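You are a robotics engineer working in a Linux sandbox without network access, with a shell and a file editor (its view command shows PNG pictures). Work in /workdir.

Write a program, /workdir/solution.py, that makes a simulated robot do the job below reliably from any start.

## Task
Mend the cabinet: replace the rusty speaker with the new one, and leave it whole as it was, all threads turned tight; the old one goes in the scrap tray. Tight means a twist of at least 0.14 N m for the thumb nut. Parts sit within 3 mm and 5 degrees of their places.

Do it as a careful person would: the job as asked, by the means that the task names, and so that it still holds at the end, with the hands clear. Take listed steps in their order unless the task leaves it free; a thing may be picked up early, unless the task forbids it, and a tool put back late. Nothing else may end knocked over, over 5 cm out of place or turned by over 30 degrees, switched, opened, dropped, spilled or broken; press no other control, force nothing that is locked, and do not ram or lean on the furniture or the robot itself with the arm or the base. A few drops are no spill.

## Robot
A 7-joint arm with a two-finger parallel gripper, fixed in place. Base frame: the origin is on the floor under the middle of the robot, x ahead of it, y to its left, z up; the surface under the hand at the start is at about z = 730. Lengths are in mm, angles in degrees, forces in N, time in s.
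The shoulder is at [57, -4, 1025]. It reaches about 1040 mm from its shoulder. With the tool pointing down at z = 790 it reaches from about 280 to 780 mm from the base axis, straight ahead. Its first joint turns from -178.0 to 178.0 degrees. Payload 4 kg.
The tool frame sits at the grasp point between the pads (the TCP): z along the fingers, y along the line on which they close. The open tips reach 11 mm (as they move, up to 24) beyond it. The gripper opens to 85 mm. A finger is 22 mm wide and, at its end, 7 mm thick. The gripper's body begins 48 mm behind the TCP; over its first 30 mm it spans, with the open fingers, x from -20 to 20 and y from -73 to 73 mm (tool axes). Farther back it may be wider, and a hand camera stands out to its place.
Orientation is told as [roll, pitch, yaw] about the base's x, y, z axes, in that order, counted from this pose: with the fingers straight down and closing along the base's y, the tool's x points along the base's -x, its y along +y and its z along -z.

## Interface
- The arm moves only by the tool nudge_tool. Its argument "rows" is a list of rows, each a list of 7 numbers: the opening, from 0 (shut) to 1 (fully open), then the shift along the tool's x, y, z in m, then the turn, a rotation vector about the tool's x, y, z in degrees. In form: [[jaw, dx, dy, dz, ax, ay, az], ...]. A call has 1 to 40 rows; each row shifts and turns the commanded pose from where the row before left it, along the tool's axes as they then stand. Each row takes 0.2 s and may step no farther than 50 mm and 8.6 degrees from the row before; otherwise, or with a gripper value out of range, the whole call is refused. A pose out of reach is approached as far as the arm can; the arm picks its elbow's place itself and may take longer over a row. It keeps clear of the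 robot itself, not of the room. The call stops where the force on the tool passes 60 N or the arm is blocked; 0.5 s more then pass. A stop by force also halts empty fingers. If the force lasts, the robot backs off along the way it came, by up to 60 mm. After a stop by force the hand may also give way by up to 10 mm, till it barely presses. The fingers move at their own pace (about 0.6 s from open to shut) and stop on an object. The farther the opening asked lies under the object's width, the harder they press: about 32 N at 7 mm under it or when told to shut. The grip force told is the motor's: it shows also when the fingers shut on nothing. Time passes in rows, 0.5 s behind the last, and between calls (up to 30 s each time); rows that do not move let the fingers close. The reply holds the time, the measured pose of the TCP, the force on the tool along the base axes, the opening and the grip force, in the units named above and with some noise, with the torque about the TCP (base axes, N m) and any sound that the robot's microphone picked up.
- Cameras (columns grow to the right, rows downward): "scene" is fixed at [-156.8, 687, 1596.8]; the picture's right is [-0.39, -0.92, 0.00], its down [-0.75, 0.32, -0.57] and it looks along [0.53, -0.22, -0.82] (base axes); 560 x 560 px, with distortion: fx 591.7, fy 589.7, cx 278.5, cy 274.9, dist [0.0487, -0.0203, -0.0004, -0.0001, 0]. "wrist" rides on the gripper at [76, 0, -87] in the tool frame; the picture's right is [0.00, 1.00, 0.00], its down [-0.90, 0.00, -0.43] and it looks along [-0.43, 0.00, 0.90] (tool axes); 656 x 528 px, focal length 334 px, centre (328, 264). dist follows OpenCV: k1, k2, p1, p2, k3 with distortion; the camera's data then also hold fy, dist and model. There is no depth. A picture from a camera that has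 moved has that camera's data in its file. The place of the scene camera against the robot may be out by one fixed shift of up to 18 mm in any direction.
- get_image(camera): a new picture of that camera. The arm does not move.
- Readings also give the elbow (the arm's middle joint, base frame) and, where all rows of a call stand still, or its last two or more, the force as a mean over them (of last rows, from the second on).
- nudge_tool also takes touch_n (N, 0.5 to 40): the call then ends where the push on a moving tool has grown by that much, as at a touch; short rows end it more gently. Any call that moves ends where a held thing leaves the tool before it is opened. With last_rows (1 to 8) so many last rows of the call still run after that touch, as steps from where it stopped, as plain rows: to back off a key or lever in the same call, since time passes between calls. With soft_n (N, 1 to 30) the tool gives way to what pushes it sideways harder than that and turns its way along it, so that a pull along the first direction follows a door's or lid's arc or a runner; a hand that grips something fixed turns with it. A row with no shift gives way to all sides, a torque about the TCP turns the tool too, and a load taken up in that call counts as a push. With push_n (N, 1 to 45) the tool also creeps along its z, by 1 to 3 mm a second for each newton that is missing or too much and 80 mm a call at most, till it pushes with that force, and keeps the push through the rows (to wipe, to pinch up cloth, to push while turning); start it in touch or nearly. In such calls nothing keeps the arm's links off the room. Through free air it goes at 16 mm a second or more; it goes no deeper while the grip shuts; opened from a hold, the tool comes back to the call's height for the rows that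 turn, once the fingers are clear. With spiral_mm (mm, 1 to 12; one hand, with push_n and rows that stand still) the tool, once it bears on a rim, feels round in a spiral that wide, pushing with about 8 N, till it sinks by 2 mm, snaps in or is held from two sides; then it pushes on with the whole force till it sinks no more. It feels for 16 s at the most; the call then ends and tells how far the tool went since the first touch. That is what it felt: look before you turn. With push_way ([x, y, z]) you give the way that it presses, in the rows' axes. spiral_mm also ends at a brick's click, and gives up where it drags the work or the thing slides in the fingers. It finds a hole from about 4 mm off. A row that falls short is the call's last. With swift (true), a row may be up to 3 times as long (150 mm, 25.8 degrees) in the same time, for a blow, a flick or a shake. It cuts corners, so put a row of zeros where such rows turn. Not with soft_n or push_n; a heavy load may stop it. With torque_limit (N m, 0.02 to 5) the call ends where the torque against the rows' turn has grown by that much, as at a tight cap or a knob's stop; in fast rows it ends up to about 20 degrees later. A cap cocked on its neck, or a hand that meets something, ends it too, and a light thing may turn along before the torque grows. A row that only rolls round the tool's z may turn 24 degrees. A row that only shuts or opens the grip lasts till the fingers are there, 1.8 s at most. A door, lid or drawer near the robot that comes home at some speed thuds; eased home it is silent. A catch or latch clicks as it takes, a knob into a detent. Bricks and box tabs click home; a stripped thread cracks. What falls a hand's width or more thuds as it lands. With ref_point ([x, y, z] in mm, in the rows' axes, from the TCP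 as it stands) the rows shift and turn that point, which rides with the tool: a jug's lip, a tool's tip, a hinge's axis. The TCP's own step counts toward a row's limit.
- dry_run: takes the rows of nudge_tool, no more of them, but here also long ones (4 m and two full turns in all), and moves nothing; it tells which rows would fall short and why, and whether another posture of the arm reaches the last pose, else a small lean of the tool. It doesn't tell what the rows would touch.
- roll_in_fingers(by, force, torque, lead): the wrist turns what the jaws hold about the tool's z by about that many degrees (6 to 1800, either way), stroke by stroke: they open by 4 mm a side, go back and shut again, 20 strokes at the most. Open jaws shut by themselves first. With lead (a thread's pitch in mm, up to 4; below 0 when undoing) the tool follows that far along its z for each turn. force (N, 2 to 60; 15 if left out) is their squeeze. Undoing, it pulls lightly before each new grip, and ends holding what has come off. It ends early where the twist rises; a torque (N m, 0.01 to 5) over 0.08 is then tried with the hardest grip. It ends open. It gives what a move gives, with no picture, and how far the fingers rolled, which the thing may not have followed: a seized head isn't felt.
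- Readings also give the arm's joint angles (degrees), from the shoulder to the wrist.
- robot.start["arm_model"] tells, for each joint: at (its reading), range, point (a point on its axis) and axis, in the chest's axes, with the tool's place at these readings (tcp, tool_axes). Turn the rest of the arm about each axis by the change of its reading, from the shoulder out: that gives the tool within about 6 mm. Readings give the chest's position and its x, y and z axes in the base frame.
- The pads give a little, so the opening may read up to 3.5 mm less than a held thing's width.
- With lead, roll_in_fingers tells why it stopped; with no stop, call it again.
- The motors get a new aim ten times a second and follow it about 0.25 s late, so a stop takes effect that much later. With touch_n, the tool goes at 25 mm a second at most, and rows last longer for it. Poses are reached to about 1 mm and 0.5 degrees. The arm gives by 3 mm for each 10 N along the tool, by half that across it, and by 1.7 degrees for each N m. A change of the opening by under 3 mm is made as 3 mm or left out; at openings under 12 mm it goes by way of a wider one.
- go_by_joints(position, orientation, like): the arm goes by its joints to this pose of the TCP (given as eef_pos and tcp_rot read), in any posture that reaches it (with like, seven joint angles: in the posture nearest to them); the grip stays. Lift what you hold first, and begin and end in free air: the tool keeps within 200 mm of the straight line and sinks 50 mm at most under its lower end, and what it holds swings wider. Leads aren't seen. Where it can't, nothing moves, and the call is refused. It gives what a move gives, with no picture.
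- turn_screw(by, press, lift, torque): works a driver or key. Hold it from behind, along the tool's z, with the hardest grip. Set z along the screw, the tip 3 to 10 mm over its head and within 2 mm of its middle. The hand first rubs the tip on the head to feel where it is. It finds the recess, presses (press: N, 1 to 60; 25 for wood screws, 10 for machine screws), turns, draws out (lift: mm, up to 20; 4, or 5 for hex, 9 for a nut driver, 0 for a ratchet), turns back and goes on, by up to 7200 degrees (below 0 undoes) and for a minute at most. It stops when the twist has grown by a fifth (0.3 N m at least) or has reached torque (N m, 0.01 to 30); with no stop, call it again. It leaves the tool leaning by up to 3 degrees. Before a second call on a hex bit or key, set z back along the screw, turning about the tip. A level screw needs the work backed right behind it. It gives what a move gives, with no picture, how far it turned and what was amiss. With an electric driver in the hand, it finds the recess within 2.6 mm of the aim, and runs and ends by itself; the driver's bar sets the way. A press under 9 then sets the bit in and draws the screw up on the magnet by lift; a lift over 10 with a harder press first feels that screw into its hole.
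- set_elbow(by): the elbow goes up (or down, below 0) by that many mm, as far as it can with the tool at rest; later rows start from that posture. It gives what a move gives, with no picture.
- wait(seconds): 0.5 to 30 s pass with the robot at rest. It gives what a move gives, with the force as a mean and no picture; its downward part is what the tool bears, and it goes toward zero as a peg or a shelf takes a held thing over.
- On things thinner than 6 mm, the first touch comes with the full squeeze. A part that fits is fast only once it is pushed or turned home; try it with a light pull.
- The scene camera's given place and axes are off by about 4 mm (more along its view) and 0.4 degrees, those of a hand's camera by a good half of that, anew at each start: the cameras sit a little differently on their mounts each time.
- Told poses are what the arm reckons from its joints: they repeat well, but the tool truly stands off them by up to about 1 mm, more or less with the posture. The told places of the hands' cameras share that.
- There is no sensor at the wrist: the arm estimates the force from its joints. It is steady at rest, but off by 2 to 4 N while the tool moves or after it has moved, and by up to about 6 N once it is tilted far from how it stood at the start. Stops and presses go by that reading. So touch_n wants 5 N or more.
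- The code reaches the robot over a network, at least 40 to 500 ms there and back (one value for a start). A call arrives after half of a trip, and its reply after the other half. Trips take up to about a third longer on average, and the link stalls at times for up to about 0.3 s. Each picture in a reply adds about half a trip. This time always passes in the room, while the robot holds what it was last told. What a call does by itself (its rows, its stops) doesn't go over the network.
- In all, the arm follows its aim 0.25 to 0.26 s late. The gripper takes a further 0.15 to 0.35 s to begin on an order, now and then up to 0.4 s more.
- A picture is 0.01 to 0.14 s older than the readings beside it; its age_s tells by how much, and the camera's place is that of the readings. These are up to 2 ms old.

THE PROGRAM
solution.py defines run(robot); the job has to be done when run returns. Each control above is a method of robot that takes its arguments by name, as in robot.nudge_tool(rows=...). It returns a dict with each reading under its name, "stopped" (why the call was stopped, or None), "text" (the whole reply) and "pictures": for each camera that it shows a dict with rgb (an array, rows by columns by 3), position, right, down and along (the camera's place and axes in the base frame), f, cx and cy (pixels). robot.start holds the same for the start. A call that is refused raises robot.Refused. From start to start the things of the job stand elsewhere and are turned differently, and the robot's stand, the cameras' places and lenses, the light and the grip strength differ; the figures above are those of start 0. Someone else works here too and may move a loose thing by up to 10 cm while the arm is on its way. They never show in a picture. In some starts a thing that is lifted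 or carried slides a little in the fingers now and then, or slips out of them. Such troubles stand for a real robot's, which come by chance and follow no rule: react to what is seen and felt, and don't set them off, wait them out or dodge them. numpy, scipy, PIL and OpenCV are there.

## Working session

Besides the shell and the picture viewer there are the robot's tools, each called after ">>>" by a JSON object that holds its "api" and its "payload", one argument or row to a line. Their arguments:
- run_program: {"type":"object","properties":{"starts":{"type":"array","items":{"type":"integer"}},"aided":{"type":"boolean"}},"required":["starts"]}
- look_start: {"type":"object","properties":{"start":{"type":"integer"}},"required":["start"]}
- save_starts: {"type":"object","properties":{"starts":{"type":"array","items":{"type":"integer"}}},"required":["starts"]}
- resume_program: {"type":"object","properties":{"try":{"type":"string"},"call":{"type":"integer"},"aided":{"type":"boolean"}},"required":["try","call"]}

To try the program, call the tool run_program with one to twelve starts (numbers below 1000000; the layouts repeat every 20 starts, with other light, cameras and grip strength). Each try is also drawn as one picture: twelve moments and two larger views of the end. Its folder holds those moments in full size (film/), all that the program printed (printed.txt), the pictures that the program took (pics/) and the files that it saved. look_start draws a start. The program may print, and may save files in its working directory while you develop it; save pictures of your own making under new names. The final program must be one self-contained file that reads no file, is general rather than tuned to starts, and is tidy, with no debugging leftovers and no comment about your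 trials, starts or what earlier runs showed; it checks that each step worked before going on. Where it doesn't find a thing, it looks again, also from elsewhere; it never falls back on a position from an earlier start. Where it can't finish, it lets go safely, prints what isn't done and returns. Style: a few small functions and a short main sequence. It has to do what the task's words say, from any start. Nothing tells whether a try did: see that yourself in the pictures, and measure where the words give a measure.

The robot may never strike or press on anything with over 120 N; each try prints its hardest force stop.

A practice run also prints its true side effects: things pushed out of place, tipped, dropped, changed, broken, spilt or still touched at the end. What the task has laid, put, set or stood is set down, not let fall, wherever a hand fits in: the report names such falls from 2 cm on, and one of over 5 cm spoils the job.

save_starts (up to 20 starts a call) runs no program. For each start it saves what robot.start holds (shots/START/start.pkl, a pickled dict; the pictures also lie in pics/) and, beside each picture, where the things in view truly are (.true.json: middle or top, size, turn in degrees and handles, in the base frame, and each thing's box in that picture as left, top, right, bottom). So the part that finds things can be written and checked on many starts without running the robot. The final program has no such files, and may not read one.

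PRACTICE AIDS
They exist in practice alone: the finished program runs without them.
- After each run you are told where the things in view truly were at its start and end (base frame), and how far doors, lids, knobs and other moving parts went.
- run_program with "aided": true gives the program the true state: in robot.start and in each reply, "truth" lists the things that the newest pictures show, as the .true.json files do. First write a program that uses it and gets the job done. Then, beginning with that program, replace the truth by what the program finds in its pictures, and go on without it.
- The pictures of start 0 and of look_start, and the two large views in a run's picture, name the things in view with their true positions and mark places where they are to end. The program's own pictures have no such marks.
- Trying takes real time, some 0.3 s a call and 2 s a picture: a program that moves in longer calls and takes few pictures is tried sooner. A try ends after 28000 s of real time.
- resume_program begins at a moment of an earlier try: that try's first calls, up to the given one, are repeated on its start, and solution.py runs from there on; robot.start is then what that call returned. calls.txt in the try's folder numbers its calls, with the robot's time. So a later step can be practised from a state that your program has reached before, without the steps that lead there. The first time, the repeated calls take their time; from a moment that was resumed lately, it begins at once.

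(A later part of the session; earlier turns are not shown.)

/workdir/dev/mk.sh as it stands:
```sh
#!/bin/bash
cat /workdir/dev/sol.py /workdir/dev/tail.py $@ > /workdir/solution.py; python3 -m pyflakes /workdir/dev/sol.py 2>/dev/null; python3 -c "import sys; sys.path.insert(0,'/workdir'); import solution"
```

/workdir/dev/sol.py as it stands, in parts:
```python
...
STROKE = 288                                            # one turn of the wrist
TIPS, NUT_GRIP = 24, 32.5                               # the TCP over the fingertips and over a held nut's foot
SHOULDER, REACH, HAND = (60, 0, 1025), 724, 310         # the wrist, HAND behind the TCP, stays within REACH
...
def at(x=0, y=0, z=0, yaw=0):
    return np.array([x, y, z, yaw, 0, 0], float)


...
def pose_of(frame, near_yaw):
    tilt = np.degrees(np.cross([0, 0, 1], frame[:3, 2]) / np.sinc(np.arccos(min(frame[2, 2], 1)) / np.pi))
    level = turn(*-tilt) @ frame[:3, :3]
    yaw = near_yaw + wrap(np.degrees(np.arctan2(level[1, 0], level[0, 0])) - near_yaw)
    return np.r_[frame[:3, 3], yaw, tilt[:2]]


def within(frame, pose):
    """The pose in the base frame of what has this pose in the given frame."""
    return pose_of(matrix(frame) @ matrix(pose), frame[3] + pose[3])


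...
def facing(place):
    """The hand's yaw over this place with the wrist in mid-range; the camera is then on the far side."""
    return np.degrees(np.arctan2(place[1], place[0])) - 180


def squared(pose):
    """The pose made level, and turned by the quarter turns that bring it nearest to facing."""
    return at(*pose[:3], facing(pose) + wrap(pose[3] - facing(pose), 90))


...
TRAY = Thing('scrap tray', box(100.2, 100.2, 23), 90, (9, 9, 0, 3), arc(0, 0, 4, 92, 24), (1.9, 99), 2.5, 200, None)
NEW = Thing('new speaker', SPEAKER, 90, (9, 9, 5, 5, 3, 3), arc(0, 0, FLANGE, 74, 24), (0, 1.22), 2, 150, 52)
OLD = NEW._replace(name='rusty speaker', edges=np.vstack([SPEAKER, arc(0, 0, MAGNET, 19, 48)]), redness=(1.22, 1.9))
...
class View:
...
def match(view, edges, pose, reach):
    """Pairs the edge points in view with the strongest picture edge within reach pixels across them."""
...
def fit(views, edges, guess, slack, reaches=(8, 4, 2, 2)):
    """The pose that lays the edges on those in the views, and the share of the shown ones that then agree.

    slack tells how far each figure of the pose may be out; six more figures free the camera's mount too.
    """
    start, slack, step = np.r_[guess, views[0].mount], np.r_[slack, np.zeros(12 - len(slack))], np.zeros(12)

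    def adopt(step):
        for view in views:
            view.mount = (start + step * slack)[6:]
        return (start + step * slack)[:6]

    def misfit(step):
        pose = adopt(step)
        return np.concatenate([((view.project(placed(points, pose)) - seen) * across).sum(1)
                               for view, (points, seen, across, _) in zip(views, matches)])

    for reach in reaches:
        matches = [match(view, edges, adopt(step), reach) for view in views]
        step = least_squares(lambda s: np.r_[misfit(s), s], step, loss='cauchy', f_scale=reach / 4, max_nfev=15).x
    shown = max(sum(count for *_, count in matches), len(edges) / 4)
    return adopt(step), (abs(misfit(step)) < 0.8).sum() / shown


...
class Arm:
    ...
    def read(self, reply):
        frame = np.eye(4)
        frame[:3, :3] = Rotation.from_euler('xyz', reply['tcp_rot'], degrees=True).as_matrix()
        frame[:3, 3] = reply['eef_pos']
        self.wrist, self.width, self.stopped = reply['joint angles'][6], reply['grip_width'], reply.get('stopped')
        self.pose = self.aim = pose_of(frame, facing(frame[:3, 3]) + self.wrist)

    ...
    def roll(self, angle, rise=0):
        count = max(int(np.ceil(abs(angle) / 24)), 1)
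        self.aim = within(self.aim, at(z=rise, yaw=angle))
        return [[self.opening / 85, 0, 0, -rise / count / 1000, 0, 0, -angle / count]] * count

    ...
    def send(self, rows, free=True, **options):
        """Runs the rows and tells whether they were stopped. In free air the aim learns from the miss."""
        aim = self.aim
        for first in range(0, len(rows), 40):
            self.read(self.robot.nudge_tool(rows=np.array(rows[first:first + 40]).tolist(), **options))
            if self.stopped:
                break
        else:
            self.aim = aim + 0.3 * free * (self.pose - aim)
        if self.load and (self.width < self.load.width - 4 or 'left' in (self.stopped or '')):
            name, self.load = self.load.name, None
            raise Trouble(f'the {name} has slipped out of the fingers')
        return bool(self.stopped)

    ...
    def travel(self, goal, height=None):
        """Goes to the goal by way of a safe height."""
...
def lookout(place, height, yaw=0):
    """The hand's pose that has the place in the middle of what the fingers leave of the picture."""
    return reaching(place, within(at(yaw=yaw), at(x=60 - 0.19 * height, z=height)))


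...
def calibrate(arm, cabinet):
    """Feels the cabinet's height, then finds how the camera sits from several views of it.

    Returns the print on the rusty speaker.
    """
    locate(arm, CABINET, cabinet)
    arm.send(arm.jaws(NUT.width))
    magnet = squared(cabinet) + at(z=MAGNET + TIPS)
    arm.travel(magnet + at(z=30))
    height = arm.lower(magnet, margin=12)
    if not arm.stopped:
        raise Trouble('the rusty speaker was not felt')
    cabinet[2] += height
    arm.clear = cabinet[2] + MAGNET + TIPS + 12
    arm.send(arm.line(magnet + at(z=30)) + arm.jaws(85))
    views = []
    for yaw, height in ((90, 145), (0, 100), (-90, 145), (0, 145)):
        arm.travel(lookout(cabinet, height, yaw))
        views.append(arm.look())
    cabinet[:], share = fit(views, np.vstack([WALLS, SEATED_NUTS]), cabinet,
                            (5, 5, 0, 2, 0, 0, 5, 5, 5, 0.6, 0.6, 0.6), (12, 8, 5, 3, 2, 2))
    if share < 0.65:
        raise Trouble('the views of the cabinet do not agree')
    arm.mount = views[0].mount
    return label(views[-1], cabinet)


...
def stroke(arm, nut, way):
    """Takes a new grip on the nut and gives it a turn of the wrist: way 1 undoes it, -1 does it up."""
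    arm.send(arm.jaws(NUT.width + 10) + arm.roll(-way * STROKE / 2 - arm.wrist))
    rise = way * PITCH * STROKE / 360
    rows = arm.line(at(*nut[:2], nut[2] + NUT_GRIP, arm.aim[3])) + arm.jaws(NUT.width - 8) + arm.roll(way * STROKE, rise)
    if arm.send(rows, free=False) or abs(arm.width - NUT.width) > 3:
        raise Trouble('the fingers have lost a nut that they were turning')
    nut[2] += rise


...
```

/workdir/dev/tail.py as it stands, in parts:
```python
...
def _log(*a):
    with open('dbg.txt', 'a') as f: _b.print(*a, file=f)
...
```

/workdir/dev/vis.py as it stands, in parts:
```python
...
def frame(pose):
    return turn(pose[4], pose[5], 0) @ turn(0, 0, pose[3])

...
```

```bash
cd /workdir/runs; grep -n "take" 012_start0/dbg.txt | head -9 | cut -c1-220; echo; grep -n -B6 -A12 "slipped" 012_start9/dbg.txt | cut -c1-420; tail -1 012_start*/dbg.txt
```

```text
238:#213 [932] t=523.4 scrap/take_speaker/take n=1 p=[356.9, 423.9, 904.7] r=[-0.3, -0.2, -129.9] F=[1.2, -0.3, 0.4] Mz=-0.06 w=68.0 g=0.2 j=[35, 40, -35, 83, 24, 64, -24]
239:#214 [933] t=524.5 scrap/take_speaker/take/travel n=2 p=[377.2, 448.6, 848.4] r=[0.0, 0.1, -132.8] F=[-0.8, -1.1, 1.9] Mz=-0.01 w=68.0 g=0.1 j=[38, 47, -31, 80, 26, 60, -27]
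240:#215 [934] t=525.3 scrap/take_speaker/take/travel n=1 p=[377.4, 449.1, 844.9] r=[0.0, 0.2, -132.8] F=[1.1, -0.5, 2.2] Mz=0.03 w=68.0 g=0.0 j=[38, 48, -31, 80, 26, 59, -27]
241:#216 [936] t=527.4 scrap/take_speaker/take/lower n=8 p=[377.3, 449.1, 815.5] r=[0.0, 0.2, -133.3] F=[1.4, -1.4, 2.4] Mz=0.02 w=68.0 g=0.0 j=[38, 50, -30, 82, 27, 56, -28]
242:#217 [936] t=528.2 scrap/take_speaker/take/lower n=1 p=[377.4, 449.1, 816.1] r=[0.0, 0.2, -133.3] F=[1.3, -1.3, 2.3] Mz=0.03 w=68.0 g=0.0 j=[38, 50, -30, 82, 27, 56, -28]
243:#218 [937] t=529.0 scrap/take_speaker/take/settle n=1 p=[377.3, 449.2, 816.2] r=[-0.5, 0.1, -132.8] F=[-0.1, -1.9, 0.5] Mz=-0.02 w=68.0 g=0.1 j=[38, 50, -30, 81, 27, 56, -27]
244:#219 [938] t=529.7 scrap/take_speaker/take/settle n=1 p=[377.1, 448.0, 816.0] r=[0.1, -0.3, -132.9] F=[1.0, -1.4, 0.8] Mz=-0.06 w=68.0 g=0.0 j=[39, 50, -30, 81, 27, 56, -28]
245:#220 [938] t=530.5 scrap/take_speaker/take/settle n=1 p=[377.7, 448.6, 815.9] r=[-0.1, -0.2, -132.9] F=[1.5, -1.0, 0.6] Mz=-0.06 w=68.0 g=0.0 j=[38, 50, -30, 81, 27, 56, -27]
246:#221 [939] t=531.3 scrap/take_speaker/take/settle n=1 p=[377.8, 448.7, 815.9] r=[-0.1, -0.2, -132.9] F=[1.5, -1.1, 0.6] Mz=-0.06 w=68.0 g=0.0 j=[38, 50, -30, 81, 27, 56, -27]

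244-#215 [988] t=544.6 remove_nut/unscrew/stroke n=14 p=[534.6, 377.9, 799.8] r=[0.1, 0.1, 38.2] F=[-0.4, 0.2, 0.2] Mz=0.16 w=22.0 g=38.1 j=[14, 70, -66, 66, 62, 78, 146]
245-#216 [990] t=545.6 remove_nut/unscrew/comes_free n=2 p=[534.8, 378.2, 802.4] r=[0.1, 0.0, 38.0] F=[0.0, -0.4, -0.1] Mz=-0.02 w=22.0 g=38.0 j=[14, 70, -66, 66, 61, 78, 146]
246-#217 [992] t=546.4 remove_nut/unscrew/comes_free n=1 p=[534.9, 378.4, 799.6] r=[0.1, 0.0, 38.1] F=[-1.2, -0.8, -0.1] Mz=0.23 w=22.0 g=37.9 j=[14, 70, -66, 66, 61, 77, 146]
247-#218 [994] t=547.2 remove_nut/unscrew n=1 p=[534.9, 378.4, 799.5] r=[0.1, 0.1, 38.0] F=[-1.1, -0.6, -0.1] Mz=0.22 w=22.0 g=38.1 j=[14, 70, -66, 66, 61, 77, 146]
248-#219 [995] t=548.1 remove_nut/set_down/carry/travel n=1 p=[534.9, 378.0, 826.5] r=[0.1, 0.0, 38.0] F=[0.1, 0.4, 0.2] Mz=-0.11 w=22.0 g=37.7 j=[14, 68, -66, 65, 60, 80, 147]
249-#220 [999] t=551.4 remove_nut/set_down/carry/travel n=22 p=[456.3, 267.7, 825.5] r=[0.1, 0.1, -70.1] F=[0.2, 1.6, -0.3] Mz=0.08 w=1.8 g=2.7 j=[4, 49, -50, 96, 44, 56, 39] stopped in row 15: the held thing left the tool; the commanded pose is now the measured one
250:PRINT Trying again: the thumb nut has slipped out of the fingers.
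251-#221 [999] t=552.6 let_go/release n=1 p=[456.4, 267.6, 825.7] r=[0.1, 0.0, -70.0] F=[0.5, 0.7, -0.3] Mz=0.24 w=12.9 g=0.0 j=[5, 49, -50, 96, 44, 56, 40]
252-#222 [1000] t=553.6 let_go/release n=2 p=[456.3, 268.1, 849.9] r=[0.2, 0.1, -70.0] F=[1.4, 0.4, 0.5] Mz=-0.3 w=12.9 g=0.1 j=[4, 47, -51, 95, 42, 59, 41]
253-#223 [1001] t=554.8 remove_nut/unscrew/over_nut n=1 p=[455.6, 267.4, 849.8] r=[0.2, 0.0, -70.0] F=[1.6, -0.4, 1.6] Mz=-0.15 w=31.8 g=0.0 j=[4, 46, -51, 95, 42, 59, 41]
254-#224 [1002] t=557.4 remove_nut/unscrew/over_nut/travel n=10 p=[527.9, 372.2, 850.0] r=[0.3, -0.1, -145.1] F=[0.1, 0.2, 1.8] Mz=0.13 w=31.8 g=0.1 j=[24, 53, -31, 67, 27, 67, -20]
255-#225 [1003] t=558.5 remove_nut/unscrew/over_nut/travel n=1 p=[526.7, 372.3, 829.8] r=[-0.2, 0.0, -144.8] F=[1.5, 0.8, -1.5] Mz=0.07 w=31.8 g=0.1 j=[24, 54, -30, 68, 27, 64, -20]
256-#226 PIC25 remove_nut/unscrew/over_nut/look [('new s', [265.0, 512.0, 768.0], 46.0, 0), ('thumb', [322.0, 294.0, 748.0], -97.0, 0), ('thumb', [288.0, 323.0, 748.0], -87.0, 0), ('thumb', [369.0, 243.0, 748.0], -87.0, 0), ('thumb', [468.0, 282.0, 764.0], 28.0, 0), ('rusty', [450.0, 377.0, 784.0], -45.0, 0), ('speak', [450.0, 377.0, 759.0], -45.0, 0), ('grey ', [421.0, 349.0, 734.0], -45.0, 0), ('scrap', [627.0, 192
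257-   fit check_cabinet 600 [450.75 374.53 755.77 -42.4    0.     0.  ] d [ 0.   -0.07  0.    0.01  0.    0.  ] share 0.80 
258-   fit over_nut 48 [535.51 378.38 760.44 -42.4    0.     0.  ] d [0.   0.   0.67 0.   0.   0.  ] share 0.19 
259-   fit over_nut 48 [535.13 378.14 759.77   0.     0.     0.  ] d [-0.38 -0.24  0.    0.    0.    0.  ] share 0.27 
260-#227 [1005] t=559.7 remove_nut/unscrew/over_nut/locate/travel n=1 p=[527.3, 372.8, 850.1] r=[-0.1, 0.0, -144.8] F=[0.6, -0.4, -0.3] Mz=0.19 w=31.8 g=0.1 j=[24, 53, -31, 67, 26, 67, -20]
261-#228 [1006] t=561.3 remove_nut/unscrew/over_nut/locate/travel n=4 p=[428.1, 355.1, 916.2] r=[-0.1, 0.0, -140.2] F=[1.1, 0.0, -0.3] Mz=-0.01 w=31.8 g=0.1 j=[23, 39, -36, 83, 24, 65, -23]
262-#229 [1006] t=562.1 remove_nut/unscrew/over_nut/locate/travel n=1 p=[428.3, 355.4, 915.8] r=[-0.1, 0.0, -140.2] F=[1.4, -0.1, -0.2] Mz=0.05 w=31.8 g=0.1 j=[23, 39, -36, 83, 24, 65, -23]tail: option used in invalid context -- 1
```

```bash
cd /workdir/runs; for s in 0 3 17 9; do grep "scrap/take_speaker/take n=1" 012_start$s/dbg.txt | sed -n 2p | cut -c1-200; tail -n1 012_start$s/dbg.txt; grep "fit calibrate\|calibrate/lower.*stopped" 012_start$s/dbg.txt | cut -c1-190;  grep -c stroke 012_start$s/dbg.txt; grep "set_down/lower.*stopped" 012_start$s/dbg.txt | cut -c1-120; done; ls 012_start9/pics | tail -22; cat 012_start9/pics/$(ls 012_start9/pics | grep json | tail -1); tail -5 012_start9/calls.txt
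```

```text
#224 [944] t=534.5 scrap/take_speaker/take n=1 p=[377.6, 449.0, 815.6] r=[-0.2, 0.0, -132.9] F=[3.2, -2.3, 1.9] Mz=0.02 w=56.2 g=31.2 j=[38, 50, -30, 81, 27, 56, -28]
END 645.0 1056.968166589737
#12 [29] t=25.1 calibrate/lower n=24 p=[376.5, 451.1, 836.6] r=[0.1, 0.0, -135.0] F=[1.7, -0.2, 2.3] Mz=-0.07 w=22.3 g=0.0 j=[62, 44, 12, 81, -10, 56, -2] stopped in row 18: the force on the
   fit calibrate 552 [376.88 449.15 754.6  -43.17   0.     0.  ] d [ 0.36 -1.18  0.    1.94  0.    0.  ] share 0.93 [-0.98 -1.1   1.77 -0.16  0.95 -1.7 ]
64
#61 [218] t=146.5 remove_nut/set_down/lower n=13 p=[296.6, 313.4, 773.6] r=[-0.1, 0.0, -133.2] F=[-0.1, -1.5, 3.1] Mz=0.
#107 [476] t=265.6 remove_nut/set_down/lower n=13 p=[214.6, 394.9, 774.9] r=[-0.1, -0.1, -132.8] F=[0.8, -0.8, 1.8] Mz=0
#149 [685] t=382.5 remove_nut/set_down/lower n=13 p=[248.1, 364.2, 772.5] r=[0.1, -0.2, -133.4] F=[0.8, -1.5, 2.6] Mz=0.
#189 [898] t=498.6 remove_nut/set_down/lower n=13 p=[335.8, 276.0, 772.9] r=[0.1, 0.0, -133.2] F=[0.7, -1.3, 2.9] Mz=-0.
#228 [1094] t=623.1 scrap/take_speaker/take n=1 p=[451.5, 519.0, 815.9] r=[0.0, 0.1, -134.6] F=[-1.2, 3.1, 0.3] Mz=-0.25 w=55.9 g=43.0 j=[44, 61, -25, 53, 23, 70, -19]
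END 755.1 1238.4909992218018
#12 [33] t=26.4 calibrate/lower n=24 p=[450.6, 521.5, 836.7] r=[-0.1, 0.0, -135.0] F=[0.4, 0.9, -0.2] Mz=-0.02 w=22.4 g=0.1 j=[58, 58, 12, 52, -11, 71, -2] stopped in row 20: the force on th
   fit calibrate 552 [450.06 519.08 754.7  -44.9    0.     0.  ] d [-0.59 -2.16  0.    0.08  0.    0.  ] share 0.94 [ 1.14  1.99  0.99  0.04 -0.01 -0.11]
64
#65 [284] t=173.3 remove_nut/set_down/lower n=13 p=[367.5, 386.4, 773.0] r=[-0.2, -0.1, -134.9] F=[0.5, 0.2, 1.0] Mz=0.0
#156 [814] t=447.1 remove_nut/set_down/lower n=13 p=[318.9, 435.3, 774.2] r=[0.1, -0.2, -134.6] F=[0.4, 1.3, 0.7] Mz=-0.
#202 [1059] t=588.1 remove_nut/set_down/lower n=13 p=[403.9, 351.1, 773.4] r=[0.1, -0.2, -134.7] F=[0.3, 1.1, 0.4] Mz=-0
#226 [996] t=596.1 scrap/take_speaker/take n=1 p=[449.7, 519.2, 816.0] r=[-0.1, 0.0, -133.7] F=[1.0, 0.1, 3.9] Mz=0.19 w=56.0 g=39.9 j=[42, 62, -30, 53, 27, 71, -20]
END 734.6 1121.4832639694214
#12 [31] t=26.7 calibrate/lower n=24 p=[449.8, 518.6, 837.4] r=[0.1, 0.1, -135.1] F=[-0.9, 0.2, 0.6] Mz=0.05 w=21.5 g=0.0 j=[57, 57, 9, 53, -8, 70, -4] stopped in row 18: the force on the to
   fit calibrate 552 [448.63 519.3  755.4  -43.7    0.     0.  ] d [-1.31  0.62  0.    1.27  0.    0.  ] share 0.92 [-1.81  0.71  0.41  0.08  0.47 -1.22]
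64
#60 [228] t=159.0 remove_nut/set_down/lower n=13 p=[367.5, 384.8, 773.8] r=[-0.2, -0.2, -133.8] F=[0.2, -0.3, 2.1] Mz=0.
#108 [512] t=302.0 remove_nut/set_down/lower n=13 p=[285.1, 467.7, 774.3] r=[-0.1, 0.0, -133.5] F=[0.5, -0.5, 0.3] Mz=0.
#150 [715] t=427.2 remove_nut/set_down/lower n=13 p=[319.0, 435.1, 773.4] r=[0.2, -0.3, -133.8] F=[0.2, -1.1, 2.1] Mz=0.
#198 [961] t=563.1 remove_nut/set_down/lower n=13 p=[406.8, 347.9, 774.2] r=[0.0, 0.1, -133.8] F=[-0.7, 1.5, 1.4] Mz=0.0
END 656.5 1106.8726427555084
#12 [30] t=22.8 calibrate/lower n=24 p=[445.4, 379.0, 838.0] r=[0.2, 0.0, -135.0] F=[0.0, 1.3, 0.7] Mz=0.25 w=22.0 g=0.0 j=[44, 43, -1, 83, 1, 54, 0] stopped in row 12: the force on the tool
   fit calibrate 552 [448.56 379.46 756.   -42.75   0.     0.  ] d [2.93 0.5  0.   2.2  0.   0.  ] share 0.93 [-0.03 -0.74 -5.88 -0.11  0.93 -1.99]
66
#58 [234] t=148.9 remove_nut/set_down/lower n=13 p=[368.2, 243.0, 773.0] r=[0.1, -0.2, -132.9] F=[-0.9, -0.1, -0.2] Mz=0
#164 [750] t=419.3 remove_nut/set_down/lower n=13 p=[321.5, 293.6, 773.9] r=[0.0, -0.1, -132.7] F=[-2.6, 1.1, 0.3] Mz=0.
319_wrist.json
319_wrist.png
322_wrist.json
322_wrist.png
325_wrist.json
325_wrist.png
329_wrist.json
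329_wrist.png
332_wrist.json
332_wrist.png
337_wrist.json
337_wrist.png
341_wrist.json
341_wrist.png
345_wrist.json
345_wrist.png
348_wrist.json
348_wrist.png
352_wrist.json
352_wrist.png
355_wrist.json
355_wrist.png
{"position": [486.1, 409.8, 1002.9], "right": [0.6436, -0.7654, -0.0007], "down": [-0.6902, -0.5808, 0.4316], "along": [-0.3307, -0.2773, -0.9021], "f": 334.4, "cx": 328.0, "cy": 264.0, "age_s": 0.025}305 651.6 s nudge_tool
306 652.4 s nudge_tool
307 652.5 s get_image
308 655.1 s nudge_tool
309 656.5 s nudge_tool
```

View /workdir/runs/012_start9/film.png

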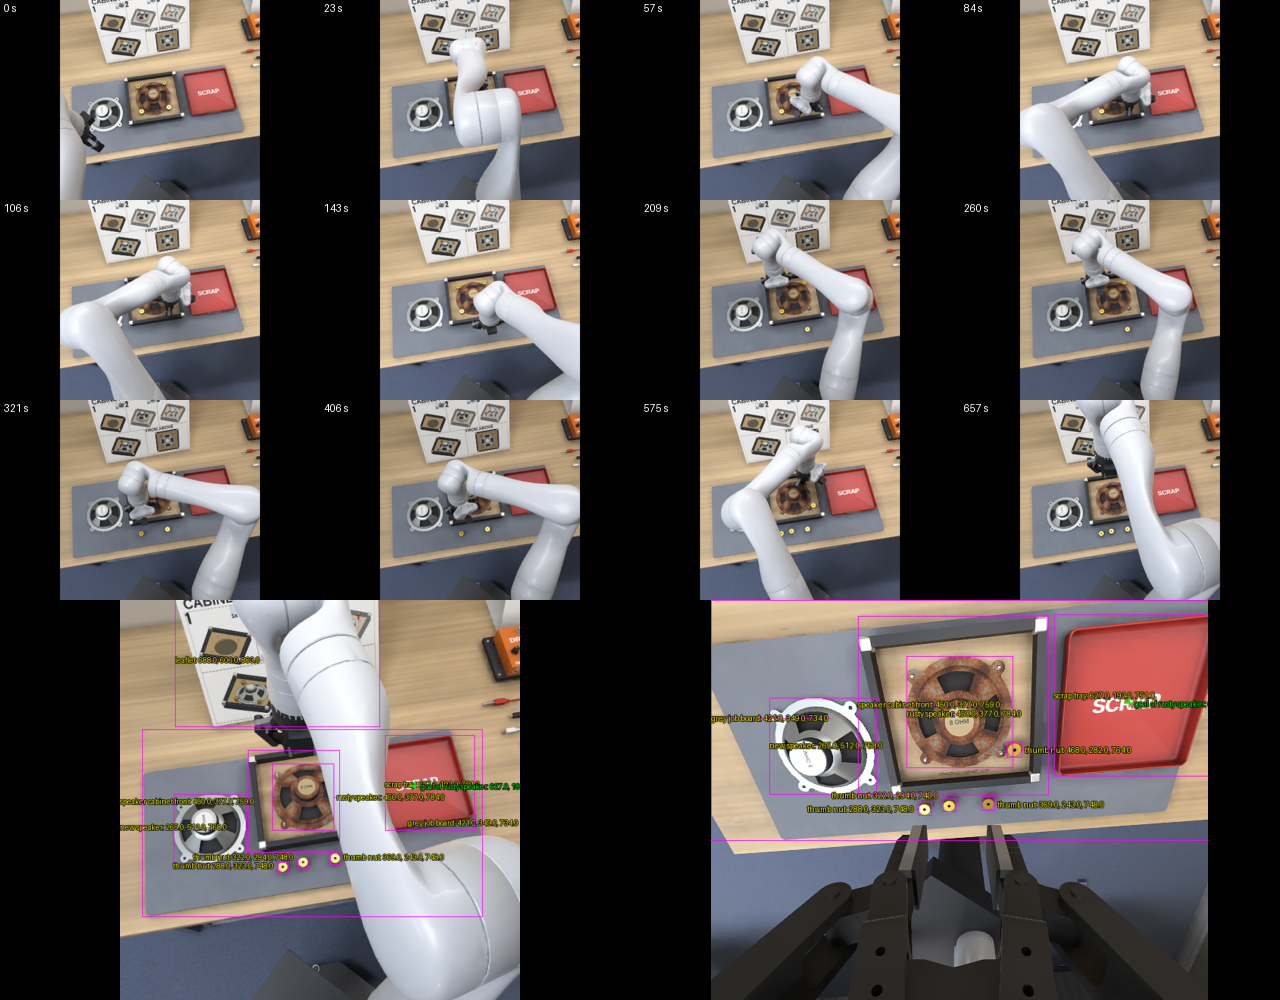

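```bash
cd /workdir/runs; for s in 0 3 17 9; do echo == $s; grep "unscrew n=1\|set_down/lower n=13\|find thumb" 012_start$s/dbg.txt | sed 's/remove_nut.//; s/ j=.*stopped.*/ STOP/; s/ j=.*//; s/\[[0-9]*\] //' | cut -c1-130; done; sed -n 90,112p 012_start3/dbg.txt | sed 's/remove_nut.//' | cut -c1-200
```

```text
== 0
#56 t=134.7 unscrew n=1 p=[377.5, 362.9, 798.2] r=[0.0, -0.1, 66.7] F=[1.8, -1.2, 1.1] Mz=-0.04 w=22.0 g=31.2
#61 t=146.5 set_down/lower n=13 p=[296.6, 313.4, 773.6] r=[-0.1, 0.0, -133.2] F=[-0.1, -1.5, 3.1] Mz=0.03 w=22.0 g=31.1 STOP
   find thumb nut [ 295.72  313.96  738.6  -133.      0.      0.  ] share 1.00
#102 t=254.2 unscrew n=1 p=[377.4, 532.7, 798.3] r=[-0.1, 0.0, 55.8] F=[2.5, -1.3, 1.8] Mz=-0.13 w=21.6 g=30.6
#107 t=265.6 set_down/lower n=13 p=[214.6, 394.9, 774.9] r=[-0.1, -0.1, -132.8] F=[0.8, -0.8, 1.8] Mz=0.1 w=21.2 g=30.7 STOP
   find thumb nut [ 213.61  395.65  738.6  -133.      0.      0.  ] share 1.00
#144 t=369.6 unscrew n=1 p=[292.6, 448.2, 798.1] r=[-0.1, -0.1, 72.8] F=[2.7, 2.1, 0.3] Mz=0.01 w=22.0 g=31.8
#149 t=382.5 set_down/lower n=13 p=[248.1, 364.2, 772.5] r=[0.1, -0.2, -133.4] F=[0.8, -1.5, 2.6] Mz=0.02 w=22.0 g=31.3 STOP
   find thumb nut [ 247.95  365.35  738.6  -133.      0.      0.  ] share 1.00
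#184 t=486.9 unscrew n=1 p=[463.0, 447.8, 798.3] r=[0.2, 0.0, 46.6] F=[0.3, 0.5, 0.7] Mz=0.01 w=22.0 g=30.9
#189 t=498.6 set_down/lower n=13 p=[335.8, 276.0, 772.9] r=[0.1, 0.0, -133.2] F=[0.7, -1.3, 2.9] Mz=-0.13 w=22.0 g=31.4 STOP
   find thumb nut [ 334.74  276.59  738.6  -133.      0.      0.  ] share 1.00
   find thumb nut [ 335.    276.67  738.6  -133.      0.      0.  ] share 1.00
== 3
#60 t=159.9 unscrew n=1 p=[449.6, 433.4, 799.9] r=[0.2, 0.5, 51.9] F=[-4.0, -0.5, 2.5] Mz=-0.33 w=21.6 g=41.7
#65 t=173.3 set_down/lower n=13 p=[367.5, 386.4, 773.0] r=[-0.2, -0.1, -134.9] F=[0.5, 0.2, 1.0] Mz=0.02 w=21.6 g=40.9 STOP
   find thumb nut [ 367.95  386.36  738.7  -135.      0.      0.  ] share 1.00
#106 t=302.8 unscrew n=1 p=[449.6, 603.6, 799.3] r=[0.0, 0.3, 26.5] F=[-3.2, 0.1, -0.3] Mz=-0.2 w=21.3 g=41.7
#111 t=315.2 set_down/lower n=13 p=[282.7, 471.8, 773.1] r=[0.1, 0.0, -134.8] F=[-0.7, -1.7, 5.2] Mz=-0.07 w=21.3 g=41.7
   find thumb nut [ 283.66  472.09  738.7  -135.      0.      0.  ] share 1.00
#151 t=434.0 unscrew n=1 p=[365.4, 518.7, 798.4] r=[0.2, 0.3, 58.4] F=[-1.6, 1.1, -0.9] Mz=0.01 w=21.3 g=42.4
#156 t=447.1 set_down/lower n=13 p=[318.9, 435.3, 774.2] r=[0.1, -0.2, -134.6] F=[0.4, 1.3, 0.7] Mz=-0.19 w=21.3 g=41.7 STOP
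   find thumb nut [ 320.12  435.87  738.7  -135.      0.      0.  ] share 1.00
#197 t=575.6 unscrew n=1 p=[535.0, 519.2, 798.8] r=[-0.1, 0.1, 25.8] F=[-0.3, 0.6, 0.8] Mz=-0.02 w=21.3 g=42.3
#202 t=588.1 set_down/lower n=13 p=[403.9, 351.1, 773.4] r=[0.1, -0.2, -134.7] F=[0.3, 1.1, 0.4] Mz=-0.09 w=21.3 g=42.3 STOP
   find thumb nut [ 404.9   351.11  738.7  -135.      0.      0.  ] share 1.00
== 17
#55 t=146.2 unscrew n=1 p=[449.3, 433.3, 799.7] r=[0.2, 0.2, 51.1] F=[-1.3, 0.4, 0.2] Mz=0.05 w=21.5 g=38.6
#60 t=159.0 set_down/lower n=13 p=[367.5, 384.8, 773.8] r=[-0.2, -0.2, -133.8] F=[0.2, -0.3, 2.1] Mz=0.02 w=21.5 g=39.1 STOP
   find thumb nut [ 367.06  385.18  739.4  -134.      0.      0.  ] share 1.00
#103 t=290.0 unscrew n=1 p=[449.1, 603.8, 799.3] r=[0.0, 0.0, 29.0] F=[-0.5, 0.2, 1.0] Mz=-0.01 w=21.5 g=38.3
#108 t=302.0 set_down/lower n=13 p=[285.1, 467.7, 774.3] r=[-0.1, 0.0, -133.5] F=[0.5, -0.5, 0.3] Mz=0.0 w=21.5 g=38.9 STOP
   find thumb nut [ 284.88  468.4   739.4  -134.      0.      0.  ] share 1.00
#145 t=414.6 unscrew n=1 p=[364.5, 518.2, 799.1] r=[0.0, 0.1, 57.6] F=[0.1, -0.8, 0.4] Mz=0.06 w=21.2 g=38.6
#150 t=427.2 set_down/lower n=13 p=[319.0, 435.1, 773.4] r=[0.2, -0.3, -133.8] F=[0.2, -1.1, 2.1] Mz=0.02 w=21.2 g=39.0 STOP
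   find thumb nut [ 318.64  435.11  739.4  -134.      0.      0.  ] share 1.00
#193 t=551.3 unscrew n=1 p=[533.7, 518.0, 799.6] r=[-0.1, 0.1, 26.2] F=[-1.3, -0.6, 1.5] Mz=-0.01 w=21.2 g=39.4
#198 t=563.1 set_down/lower n=13 p=[406.8, 347.9, 774.2] r=[0.0, 0.1, -133.8] F=[-0.7, 1.5, 1.4] Mz=0.06 w=21.2 g=39.2 STOP
   find thumb nut [ 405.99  348.05  739.4  -134.      0.      0.  ] share 1.00
== 9
#53 t=136.5 unscrew n=1 p=[449.3, 293.0, 799.0] r=[0.2, -0.1, 52.1] F=[-1.0, -1.1, 0.2] Mz=0.23 w=21.3 g=38.0
#58 t=148.9 set_down/lower n=13 p=[368.2, 243.0, 773.0] r=[0.1, -0.2, -132.9] F=[-0.9, -0.1, -0.2] Mz=0.28 w=21.3 g=37.9 STOP
   find thumb nut [ 368.61  244.74  740.   -133.      0.      0.  ] share 0.96
   find thumb nut [ 368.67  244.74  740.   -133.      0.      0.  ] share 1.00
#107 t=275.0 unscrew n=1 p=[449.1, 462.4, 801.1] r=[0.2, 0.2, 50.9] F=[-4.2, -0.7, 1.1] Mz=-0.23 w=21.3 g=38.1
#112 t=287.2 set_down/lower n=13 p=[288.7, 323.5, 773.3] r=[-0.1, -0.2, -132.5] F=[-0.2, -0.8, 4.1] Mz=0.23 w=21.3 g=38.0
   find thumb nut [ 288.1   324.06  739.9  -132.      0.      0.  ] share 1.00
#159 t=406.5 unscrew n=1 p=[365.0, 377.6, 799.6] r=[0.2, 0.0, 63.3] F=[-1.6, -0.9, -0.7] Mz=0.11 w=22.0 g=37.7
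#164 t=419.3 set_down/lower n=13 p=[321.5, 293.6, 773.9] r=[0.0, -0.1, -132.7] F=[-2.6, 1.1, 0.3] Mz=0.22 w=22.0 g=37.8 STOP
   find thumb nut [ 321.79  295.83  739.84 -133.      0.      0.  ] share 1.00
   find thumb nut [ 321.65  295.63  739.84 -133.      0.      0.  ] share 1.00
#218 t=547.2 unscrew n=1 p=[534.9, 378.4, 799.5] r=[0.1, 0.1, 38.0] F=[-1.1, -0.6, -0.1] Mz=0.22 w=22.0 g=38.1
#80 [303] t=190.5 unscrew/grip_round/settle n=1 p=[451.0, 603.6, 811.8] r=[-0.1, 0.0, -126.8] F=[0.7, 1.3, 0.2] Mz=-0.15 w=32.5 g=0.0 j=[53, 77, -36, 18, 35, 89, -10]
#81 [304] t=191.5 unscrew/grip_round/settle n=1 p=[451.0, 603.6, 811.7] r=[-0.1, 0.0, -126.8] F=[0.9, 1.2, 0.2] Mz=-0.15 w=32.5 g=0.1 j=[53, 77, -36, 18, 35, 89, -10]
#82 [305] t=192.8 unscrew/grip_round/settle n=1 p=[449.9, 603.3, 812.0] r=[0.3, 0.0, -126.5] F=[1.6, 1.7, 0.6] Mz=-0.1 w=32.5 g=0.1 j=[53, 76, -36, 18, 35, 88, -10]
#83 [306] t=193.7 unscrew/grip_round/settle n=1 p=[450.4, 604.0, 810.6] r=[0.3, 0.0, -126.5] F=[1.0, 1.3, 0.2] Mz=-0.13 w=32.5 g=0.0 j=[53, 77, -36, 18, 35, 89, -10]
#84 [307] t=195.4 unscrew/grip_round/lower n=5 p=[450.7, 603.7, 791.9] r=[0.3, 0.0, -126.6] F=[-0.6, 0.3, 0.9] Mz=0.02 w=32.5 g=0.0 j=[52, 78, -35, 20, 35, 86, -10]
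#85 [308] t=196.4 unscrew/grip_round/lower n=1 p=[450.3, 603.7, 791.1] r=[-0.2, 0.0, -126.5] F=[0.2, 0.3, 0.5] Mz=-0.11 w=32.5 g=0.1 j=[52, 78, -36, 20, 34, 86, -10]
#86 [313] t=199.5 unscrew/stroke n=7 p=[449.6, 603.8, 792.3] r=[0.0, -0.2, 99.5] F=[0.4, -0.6, -0.1] Mz=-0.1 w=32.5 g=0.1 j=[63, 75, 34, 23, -33, 86, -130]
#87 [339] t=206.0 unscrew/stroke n=14 p=[449.4, 603.4, 792.5] r=[-0.1, 0.2, 27.8] F=[-2.2, -2.6, 3.2] Mz=-0.24 w=22.1 g=41.6 j=[51, 79, -46, 20, 45, 88, 142]
#88 [348] t=212.8 unscrew/stroke n=13 p=[450.2, 604.2, 792.5] r=[-0.1, -0.1, 101.0] F=[-0.7, 0.8, 0.9] Mz=-0.06 w=31.7 g=0.0 j=[61, 75, 25, 22, -24, 85, -131]
#89 [377] t=219.3 unscrew/stroke n=14 p=[449.6, 603.8, 793.3] r=[0.0, 0.4, 29.3] F=[-4.1, 0.2, -0.3] Mz=-0.18 w=21.6 g=41.1 j=[53, 77, -30, 19, 29, 87, 147]
#90 [386] t=225.7 unscrew/stroke n=14 p=[450.5, 603.0, 793.3] r=[0.0, -0.1, 97.7] F=[0.8, 2.1, 0.4] Mz=-0.07 w=32.5 g=0.1 j=[62, 75, 34, 23, -33, 86, -132]
#91 [414] t=232.3 unscrew/stroke n=14 p=[449.9, 604.1, 794.8] r=[-0.3, 0.1, 26.4] F=[-1.1, -1.5, 1.7] Mz=-0.17 w=21.6 g=41.1 j=[52, 78, -38, 19, 37, 87, 143]
#92 [423] t=238.8 unscrew/stroke n=13 p=[450.3, 604.4, 794.9] r=[0.1, 0.0, 99.2] F=[-1.1, 1.6, 0.7] Mz=-0.03 w=32.5 g=0.1 j=[61, 75, 27, 21, -26, 86, -133]
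#93 [446] t=245.3 unscrew/stroke n=14 p=[449.7, 603.8, 795.5] r=[-0.1, 0.0, 27.4] F=[-0.8, 0.3, -1.0] Mz=0.0 w=22.1 g=42.2 j=[51, 78, -46, 20, 45, 88, 142]
#94 [453] t=251.4 unscrew/stroke n=13 p=[450.1, 603.7, 795.0] r=[0.2, 0.0, 101.2] F=[0.4, 0.3, 0.6] Mz=-0.08 w=31.7 g=0.0 j=[62, 75, 29, 21, -29, 86, -130]
#95 [477] t=258.0 unscrew/stroke n=14 p=[449.1, 603.5, 796.4] r=[-0.1, 0.1, 29.6] F=[-2.9, -2.1, 0.2] Mz=-0.17 w=21.3 g=42.1 j=[53, 77, -33, 20, 32, 86, 146]
#96 [485] t=264.8 unscrew/stroke n=14 p=[450.5, 603.9, 795.9] r=[0.2, 0.2, 99.1] F=[0.5, 1.4, 1.4] Mz=-0.15 w=32.5 g=0.1 j=[62, 76, 34, 20, -32, 88, -132]
#97 [505] t=271.3 unscrew/stroke n=14 p=[449.7, 604.0, 797.4] r=[-0.2, 0.2, 27.4] F=[-4.9, -1.7, -0.7] Mz=-0.2 w=22.1 g=41.7 j=[52, 78, -40, 18, 39, 88, 144]
#98 [513] t=278.2 unscrew/stroke n=13 p=[450.2, 604.0, 797.7] r=[-0.3, -0.1, 99.5] F=[-2.1, -0.4, 2.3] Mz=-0.16 w=31.7 g=0.0 j=[63, 75, 33, 23, -32, 86, -131]
#99 [533] t=284.8 unscrew/stroke n=14 p=[448.9, 603.5, 797.0] r=[0.0, 0.4, 27.9] F=[-3.6, 0.6, 2.8] Mz=-0.11 w=21.6 g=41.4 j=[53, 77, -31, 19, 30, 87, 145]
#100 [537] t=285.9 unscrew/comes_free n=2 p=[449.0, 603.5, 797.0] r=[0.0, 0.5, 27.9] F=[-2.4, 2.2, -2.0] Mz=-0.11 w=21.6 g=40.9 j=[53, 77, -31, 19, 30, 87, 145]
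#101 [539] t=286.8 unscrew/comes_free n=1 p=[449.0, 603.5, 797.0] r=[0.1, 0.5, 27.9] F=[-3.5, 0.9, 3.1] Mz=-0.08 w=21.6 g=41.6 j=[53, 77, -31, 19, 30, 87, 145]
#102 [545] t=293.2 unscrew/stroke n=14 p=[450.5, 603.6, 798.0] r=[-0.2, 0.1, 98.0] F=[1.8, 0.5, 1.2] Mz=-0.09 w=32.5 g=0.2 j=[62, 75, 29, 22, -28, 86, -133]
```

```bash
cd /workdir/dev && cat > ed.py <<'E'
class Ed:
    def __init__(s,f='/workdir/dev/sol.py'): s.f=f; s.s=open(f).read()
    def rep(s,a,b):
        assert s.s.count(a)==1,(s.s.count(a),a); s.s=s.s.replace(a,b)
    def fn(s,name,new):
        a=s.s.index(f'\ndef {name}(')+1; b=s.s.index('\n\n\n',a) if '\n\n\n' in s.s[a:] else len(s.s); s.s=s.s[:a]+new.strip('\n')+s.s[b:]
    def save(s): open(s.f,'w').write(s.s.rstrip('\n')+'\n')
E
python3 - <<'E'
from ed import *
e=Ed()
e.rep("(0, 1.22), 2, 150, 52)","(0, 1.22), 2, 150, 56)")
e.rep('''    for reach in reaches:
        matches = [match(view, edges, adopt(step), reach) for view in views]
        step = least_squares(lambda s: np.r_[misfit(s), s], step, loss='cauchy', f_scale=reach / 4, max_nfev=15).x
''','''    def cost(step, scale):
        miss = misfit(step) / scale
        return np.r_[np.sign(miss) * scale * np.sqrt(np.log1p(miss ** 2)), step]

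    for reach in reaches:
        matches = [match(view, edges, adopt(step), reach) for view in views]
        step = least_squares(cost, step, args=[reach / 4], max_nfev=15).x
''')
e.rep('''    for yaw, height in ((90, 145), (0, 100), (-90, 145), (0, 145)):
        arm.travel(lookout(cabinet, height, yaw))
''','''    for side, height, yaw in ((0, 145, 90), (70, 100, 0), (0, 145, -90), (-70, 100, 0), (0, 145, 0)):
        arm.travel(lookout(within(squared(cabinet), at(y=side)), height, yaw))
''')
e.rep("arm.roll(-way * STROKE / 2 - arm.wrist))","arm.roll(facing(nut) - way * STROKE / 2 - arm.aim[3]))")
e.rep("        self.wrist, self.width, self.stopped = reply['joint angles'][6], reply['grip_width'], reply.get('stopped')\n        self.pose = self.aim = pose_of(frame, facing(frame[:3, 3]) + self.wrist)",
      "        self.width, self.stopped = reply['grip_width'], reply.get('stopped')\n        self.pose = self.aim = pose_of(frame, facing(frame[:3, 3]) + reply['joint angles'][6])")
e.rep("'left' in","'left the tool' in")
e.rep("TIPS, NUT_GRIP = 24, 32.5 ","TIPS, NUT_GRIP = 24, 31.5 ")
e.save()
E
cat >> tail.py <<'E'
_attempt = attempt
def attempt(arm, step, *things):
    import pickle
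    pickle.dump(dict(call=_N['call'], step=step.__name__, things=things, mount=arm.mount, clear=arm.clear, opening=arm.opening, aim=arm.aim), open(f"state_{_N['call']}_{step.__name__}.pkl", 'wb'))
    _log('STEP', step.__name__, 'after call', _N['call'])
    return _attempt(arm, step, *things)
E
./mk.sh
```

```text
(no output)
```

>>> {"api": "run_program", "payload": {
  "starts": [0,17,5,12],
  "aided": true
}}

```text
start 0: the program ran to its end; ended at 337 s after 172 calls; force stops 0; side effects: none; picture: runs/013_start0/film.png
truly, at the start (base frame, mm): new speaker middle [122.0, 547.0, 768.0], turned 49.0 degrees; thumb nut middle [293.0, 448.0, 768.0], turned -45.0 degrees; thumb nut middle [378.0, 533.0, 768.0], turned -45.0 degrees; thumb nut middle [378.0, 363.0, 768.0], turned -45.0 degrees; thumb nut middle [462.0, 448.0, 768.0], turned -45.0 degrees; rusty speaker middle [378.0, 448.0, 784.0], turned -45.0 degrees; scrap tray top [556.0, 263.0, 743.0], turned 135.0 degrees; scrap tray middle [556.0, 263.0, 751.0], turned -45.0 degrees
truly, at the end (base frame, mm): new speaker middle [122.0, 547.0, 768.0], turned 49.0 degrees; thumb nut middle [292.0, 448.0, 768.0], turned -45.0 degrees; thumb nut middle [347.0, 553.0, 766.0], turned -58.0 degrees; thumb nut middle [295.0, 316.0, 748.0], turned -53.0 degrees; thumb nut middle [462.0, 448.0, 768.0], turned -45.0 degrees; rusty speaker middle [377.0, 448.0, 784.0], turned -45.0 degrees; scrap tray top [555.0, 263.0, 743.0], turned 135.0 degrees; speaker cabinet front middle [377.0, 448.0, 759.0], turned -45.0 degrees; grey job board middle [349.0, 420.0, 734.0], turned -45.0 degrees; scrap tray middle [555.0, 263.0, 751.0], turned -45.0 degrees
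t=258.3 Trying again: the thumb nut has slipped out of the fingers.
t=278.1 Trying again: there is no nut on a stud that should have one.
t=295.5 Trying again: there is no nut on a stud that should have one.
t=312.9 Trying again: there is no nut on a stud that should have one.
t=331.9 Stopped: there is no nut on a stud that should have one. Not done: take the nuts off, scrap the rusty speaker, fit the new one, put the nuts on, tighten them.

start 17: the program ran to its end; ended at 1334 s after 541 calls; force stops 0; side effects: none; picture: runs/013_start17/film.png
truly, at the start (base frame, mm): new speaker middle [235.0, 742.0, 768.0], turned -121.0 degrees; thumb nut middle [363.0, 519.0, 768.0], turned -45.0 degrees; thumb nut middle [448.0, 604.0, 768.0], turned -45.0 degrees; thumb nut middle [448.0, 434.0, 768.0], turned -45.0 degrees; thumb nut middle [533.0, 519.0, 768.0], turned -45.0 degrees; rusty speaker middle [448.0, 519.0, 784.0], turned -45.0 degrees; scrap tray top [626.0, 334.0, 743.0], turned 135.0 degrees
truly, at the end (base frame, mm): new speaker middle [447.0, 517.0, 784.0], turned -47.0 degrees; thumb nut middle [363.0, 519.0, 768.0], turned -93.0 degrees; thumb nut middle [449.0, 602.0, 768.0], turned -75.0 degrees; thumb nut middle [446.0, 432.0, 768.0], turned -87.0 degrees; thumb nut middle [532.0, 515.0, 768.0], turned -71.0 degrees; rusty speaker middle [627.0, 335.0, 772.0], turned -45.0 degrees; scrap tray top [626.0, 335.0, 743.0], turned 135.0 degrees; speaker cabinet front middle [448.0, 517.0, 759.0], turned -46.0 degrees; grey job board middle [420.0, 492.0, 734.0], turned -45.0 degrees; scrap tray middle [626.0, 335.0, 751.0], turned -45.0 degrees; leaflet middle [715.0, 704.0, 863.0], turned -38.0 degrees
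t=1331.5 The new speaker is in, its nuts are tight, and the rusty one is in the tray.

start 5: the program crashed; ended at 14 s after 6 calls; force stops 0; side effects: none; picture: runs/013_start5/film.png
truly, at the start (base frame, mm): new speaker middle [350.0, 657.0, 768.0], turned 133.0 degrees; thumb nut middle [399.0, 484.0, 768.0], turned -45.0 degrees; thumb nut middle [484.0, 569.0, 768.0], turned -45.0 degrees; thumb nut middle [484.0, 399.0, 768.0], turned -45.0 degrees; thumb nut middle [569.0, 484.0, 768.0], turned -45.0 degrees; rusty speaker middle [484.0, 484.0, 784.0], turned -45.0 degrees; scrap tray top [662.0, 298.0, 743.0], turned 135.0 degrees; grey job board middle [455.0, 455.0, 734.0], turned -45.0 degrees; speaker cabinet front middle [484.0, 484.0, 759.0], turned -45.0 degrees; scrap tray middle [662.0, 298.0, 751.0], turned -45.0 degrees
truly, at the end (base frame, mm): new speaker middle [350.0, 657.0, 768.0], turned 133.0 degrees; thumb nut middle [399.0, 484.0, 768.0], turned -45.0 degrees; thumb nut middle [484.0, 569.0, 768.0], turned -45.0 degrees; thumb nut middle [484.0, 399.0, 768.0], turned -45.0 degrees; thumb nut middle [569.0, 484.0, 768.0], turned -45.0 degrees; rusty speaker middle [484.0, 484.0, 784.0], turned -45.0 degrees; scrap tray top [662.0, 298.0, 743.0], turned 135.0 degrees; speaker cabinet front middle [484.0, 484.0, 759.0], turned -45.0 degrees; grey job board middle [455.0, 455.0, 734.0], turned -45.0 degrees; scrap tray middle [662.0, 298.0, 751.0], turned -45.0 degrees; leaflet middle [817.0, 625.0, 863.0], turned -31.0 degrees; mailer front wall middle [384.0, 384.0, 525.0], turned to 0.0 degrees (shut 90.0, open 0.0); mailer right front ear middle [461.0, 309.0, 525.0], turned to -0.0 degrees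 (shut 90.0, open 0.0); mailer left front ear middle [309.0, 461.0, 525.0], turned to -0.0 degrees (shut 90.0, open 0.0)
truly, parts that move: mailer front wall turns from 90 (shut) to 0 (open) degrees: 0 at the start, 0 to 0 on the way, 0 at the end; mailer left front ear turns from 90 (shut) to 0 (open) degrees: -0 at the start, -0 to -0 on the way, -0 at the end; mailer right front ear turns from 90 (shut) to 0 (open) degrees: -0 at the start, -0 to -0 on the way, -0 at the end
Traceback (most recent call last):
  File "solution.py", line 728, in run
    try: _run(_Robot(robot))
         ~~~~^^^^^^^^^^^^^^^
  File "solution.py", line 669, in run
    print_of_old = attempt(arm, calibrate, cabinet)
  File "solution.py", line 736, in attempt
    return _attempt(arm, step, *things)
  File "solution.py", line 427, in attempt
    return step(arm, *things)
  File "solution.py", line 454, in calibrate
    locate(arm, CABINET, cabinet)
    ~~~~~~^^^^^^^^^^^^^^^^^^^^^^^
  File "solution.py", line 366, in locate
    view = arm.look()
  File "solution.py", line 343, in look
    return View(self.robot.get_image(camera='wrist')['pictures']['wrist'], self.width, self.mount)
                ~~~~~~~~~~~~~~~~~~~~^^^^^^^^^^^^^^^^
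  File "solution.py", line 709, in call
    tr = [(t['name'][:5], t['centre'], t['yaw'], t['tilt']) for t in r.get('truth') or [] if 'centre' in t]
                                       ~^^^^^^^
KeyError: 'yaw'

start 12: the program ran to its end; ended at 1554 s after 617 calls; force stops 0; side effects: none; picture: runs/013_start12/film.png
truly, at the start (base frame, mm): new speaker middle [319.0, 520.0, 768.0], turned -117.0 degrees; thumb nut middle [434.0, 378.0, 768.0], turned -45.0 degrees; thumb nut middle [519.0, 462.0, 768.0], turned -45.0 degrees; thumb nut middle [519.0, 293.0, 768.0], turned -45.0 degrees; thumb nut middle [604.0, 378.0, 768.0], turned -45.0 degrees; rusty speaker middle [519.0, 378.0, 784.0], turned -45.0 degrees; scrap tray top [697.0, 192.0, 743.0], turned 135.0 degrees
truly, at the end (base frame, mm): new speaker middle [520.0, 377.0, 784.0], turned -45.0 degrees; thumb nut middle [435.0, 377.0, 768.0], turned -69.0 degrees; thumb nut middle [520.0, 462.0, 768.0], turned -63.0 degrees; thumb nut middle [520.0, 292.0, 768.0], turned -54.0 degrees; thumb nut middle [605.0, 377.0, 768.0], turned -62.0 degrees; rusty speaker middle [698.0, 193.0, 772.0], turned -45.0 degrees; scrap tray top [698.0, 192.0, 743.0], turned 135.0 degrees; speaker cabinet front middle [520.0, 377.0, 759.0], turned -45.0 degrees; grey job board middle [492.0, 349.0, 734.0], turned -45.0 degrees; scrap tray middle [698.0, 192.0, 751.0], turned -45.0 degrees; leaflet middle [837.0, 566.0, 863.0], turned -65.0 degrees
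t=1188.4 Trying again: the cabinet has moved.
t=1243.5 Trying again: the cabinet has moved.
t=1551.3 The new speaker is in, its nuts are tight, and the rusty one is in the tray.
```

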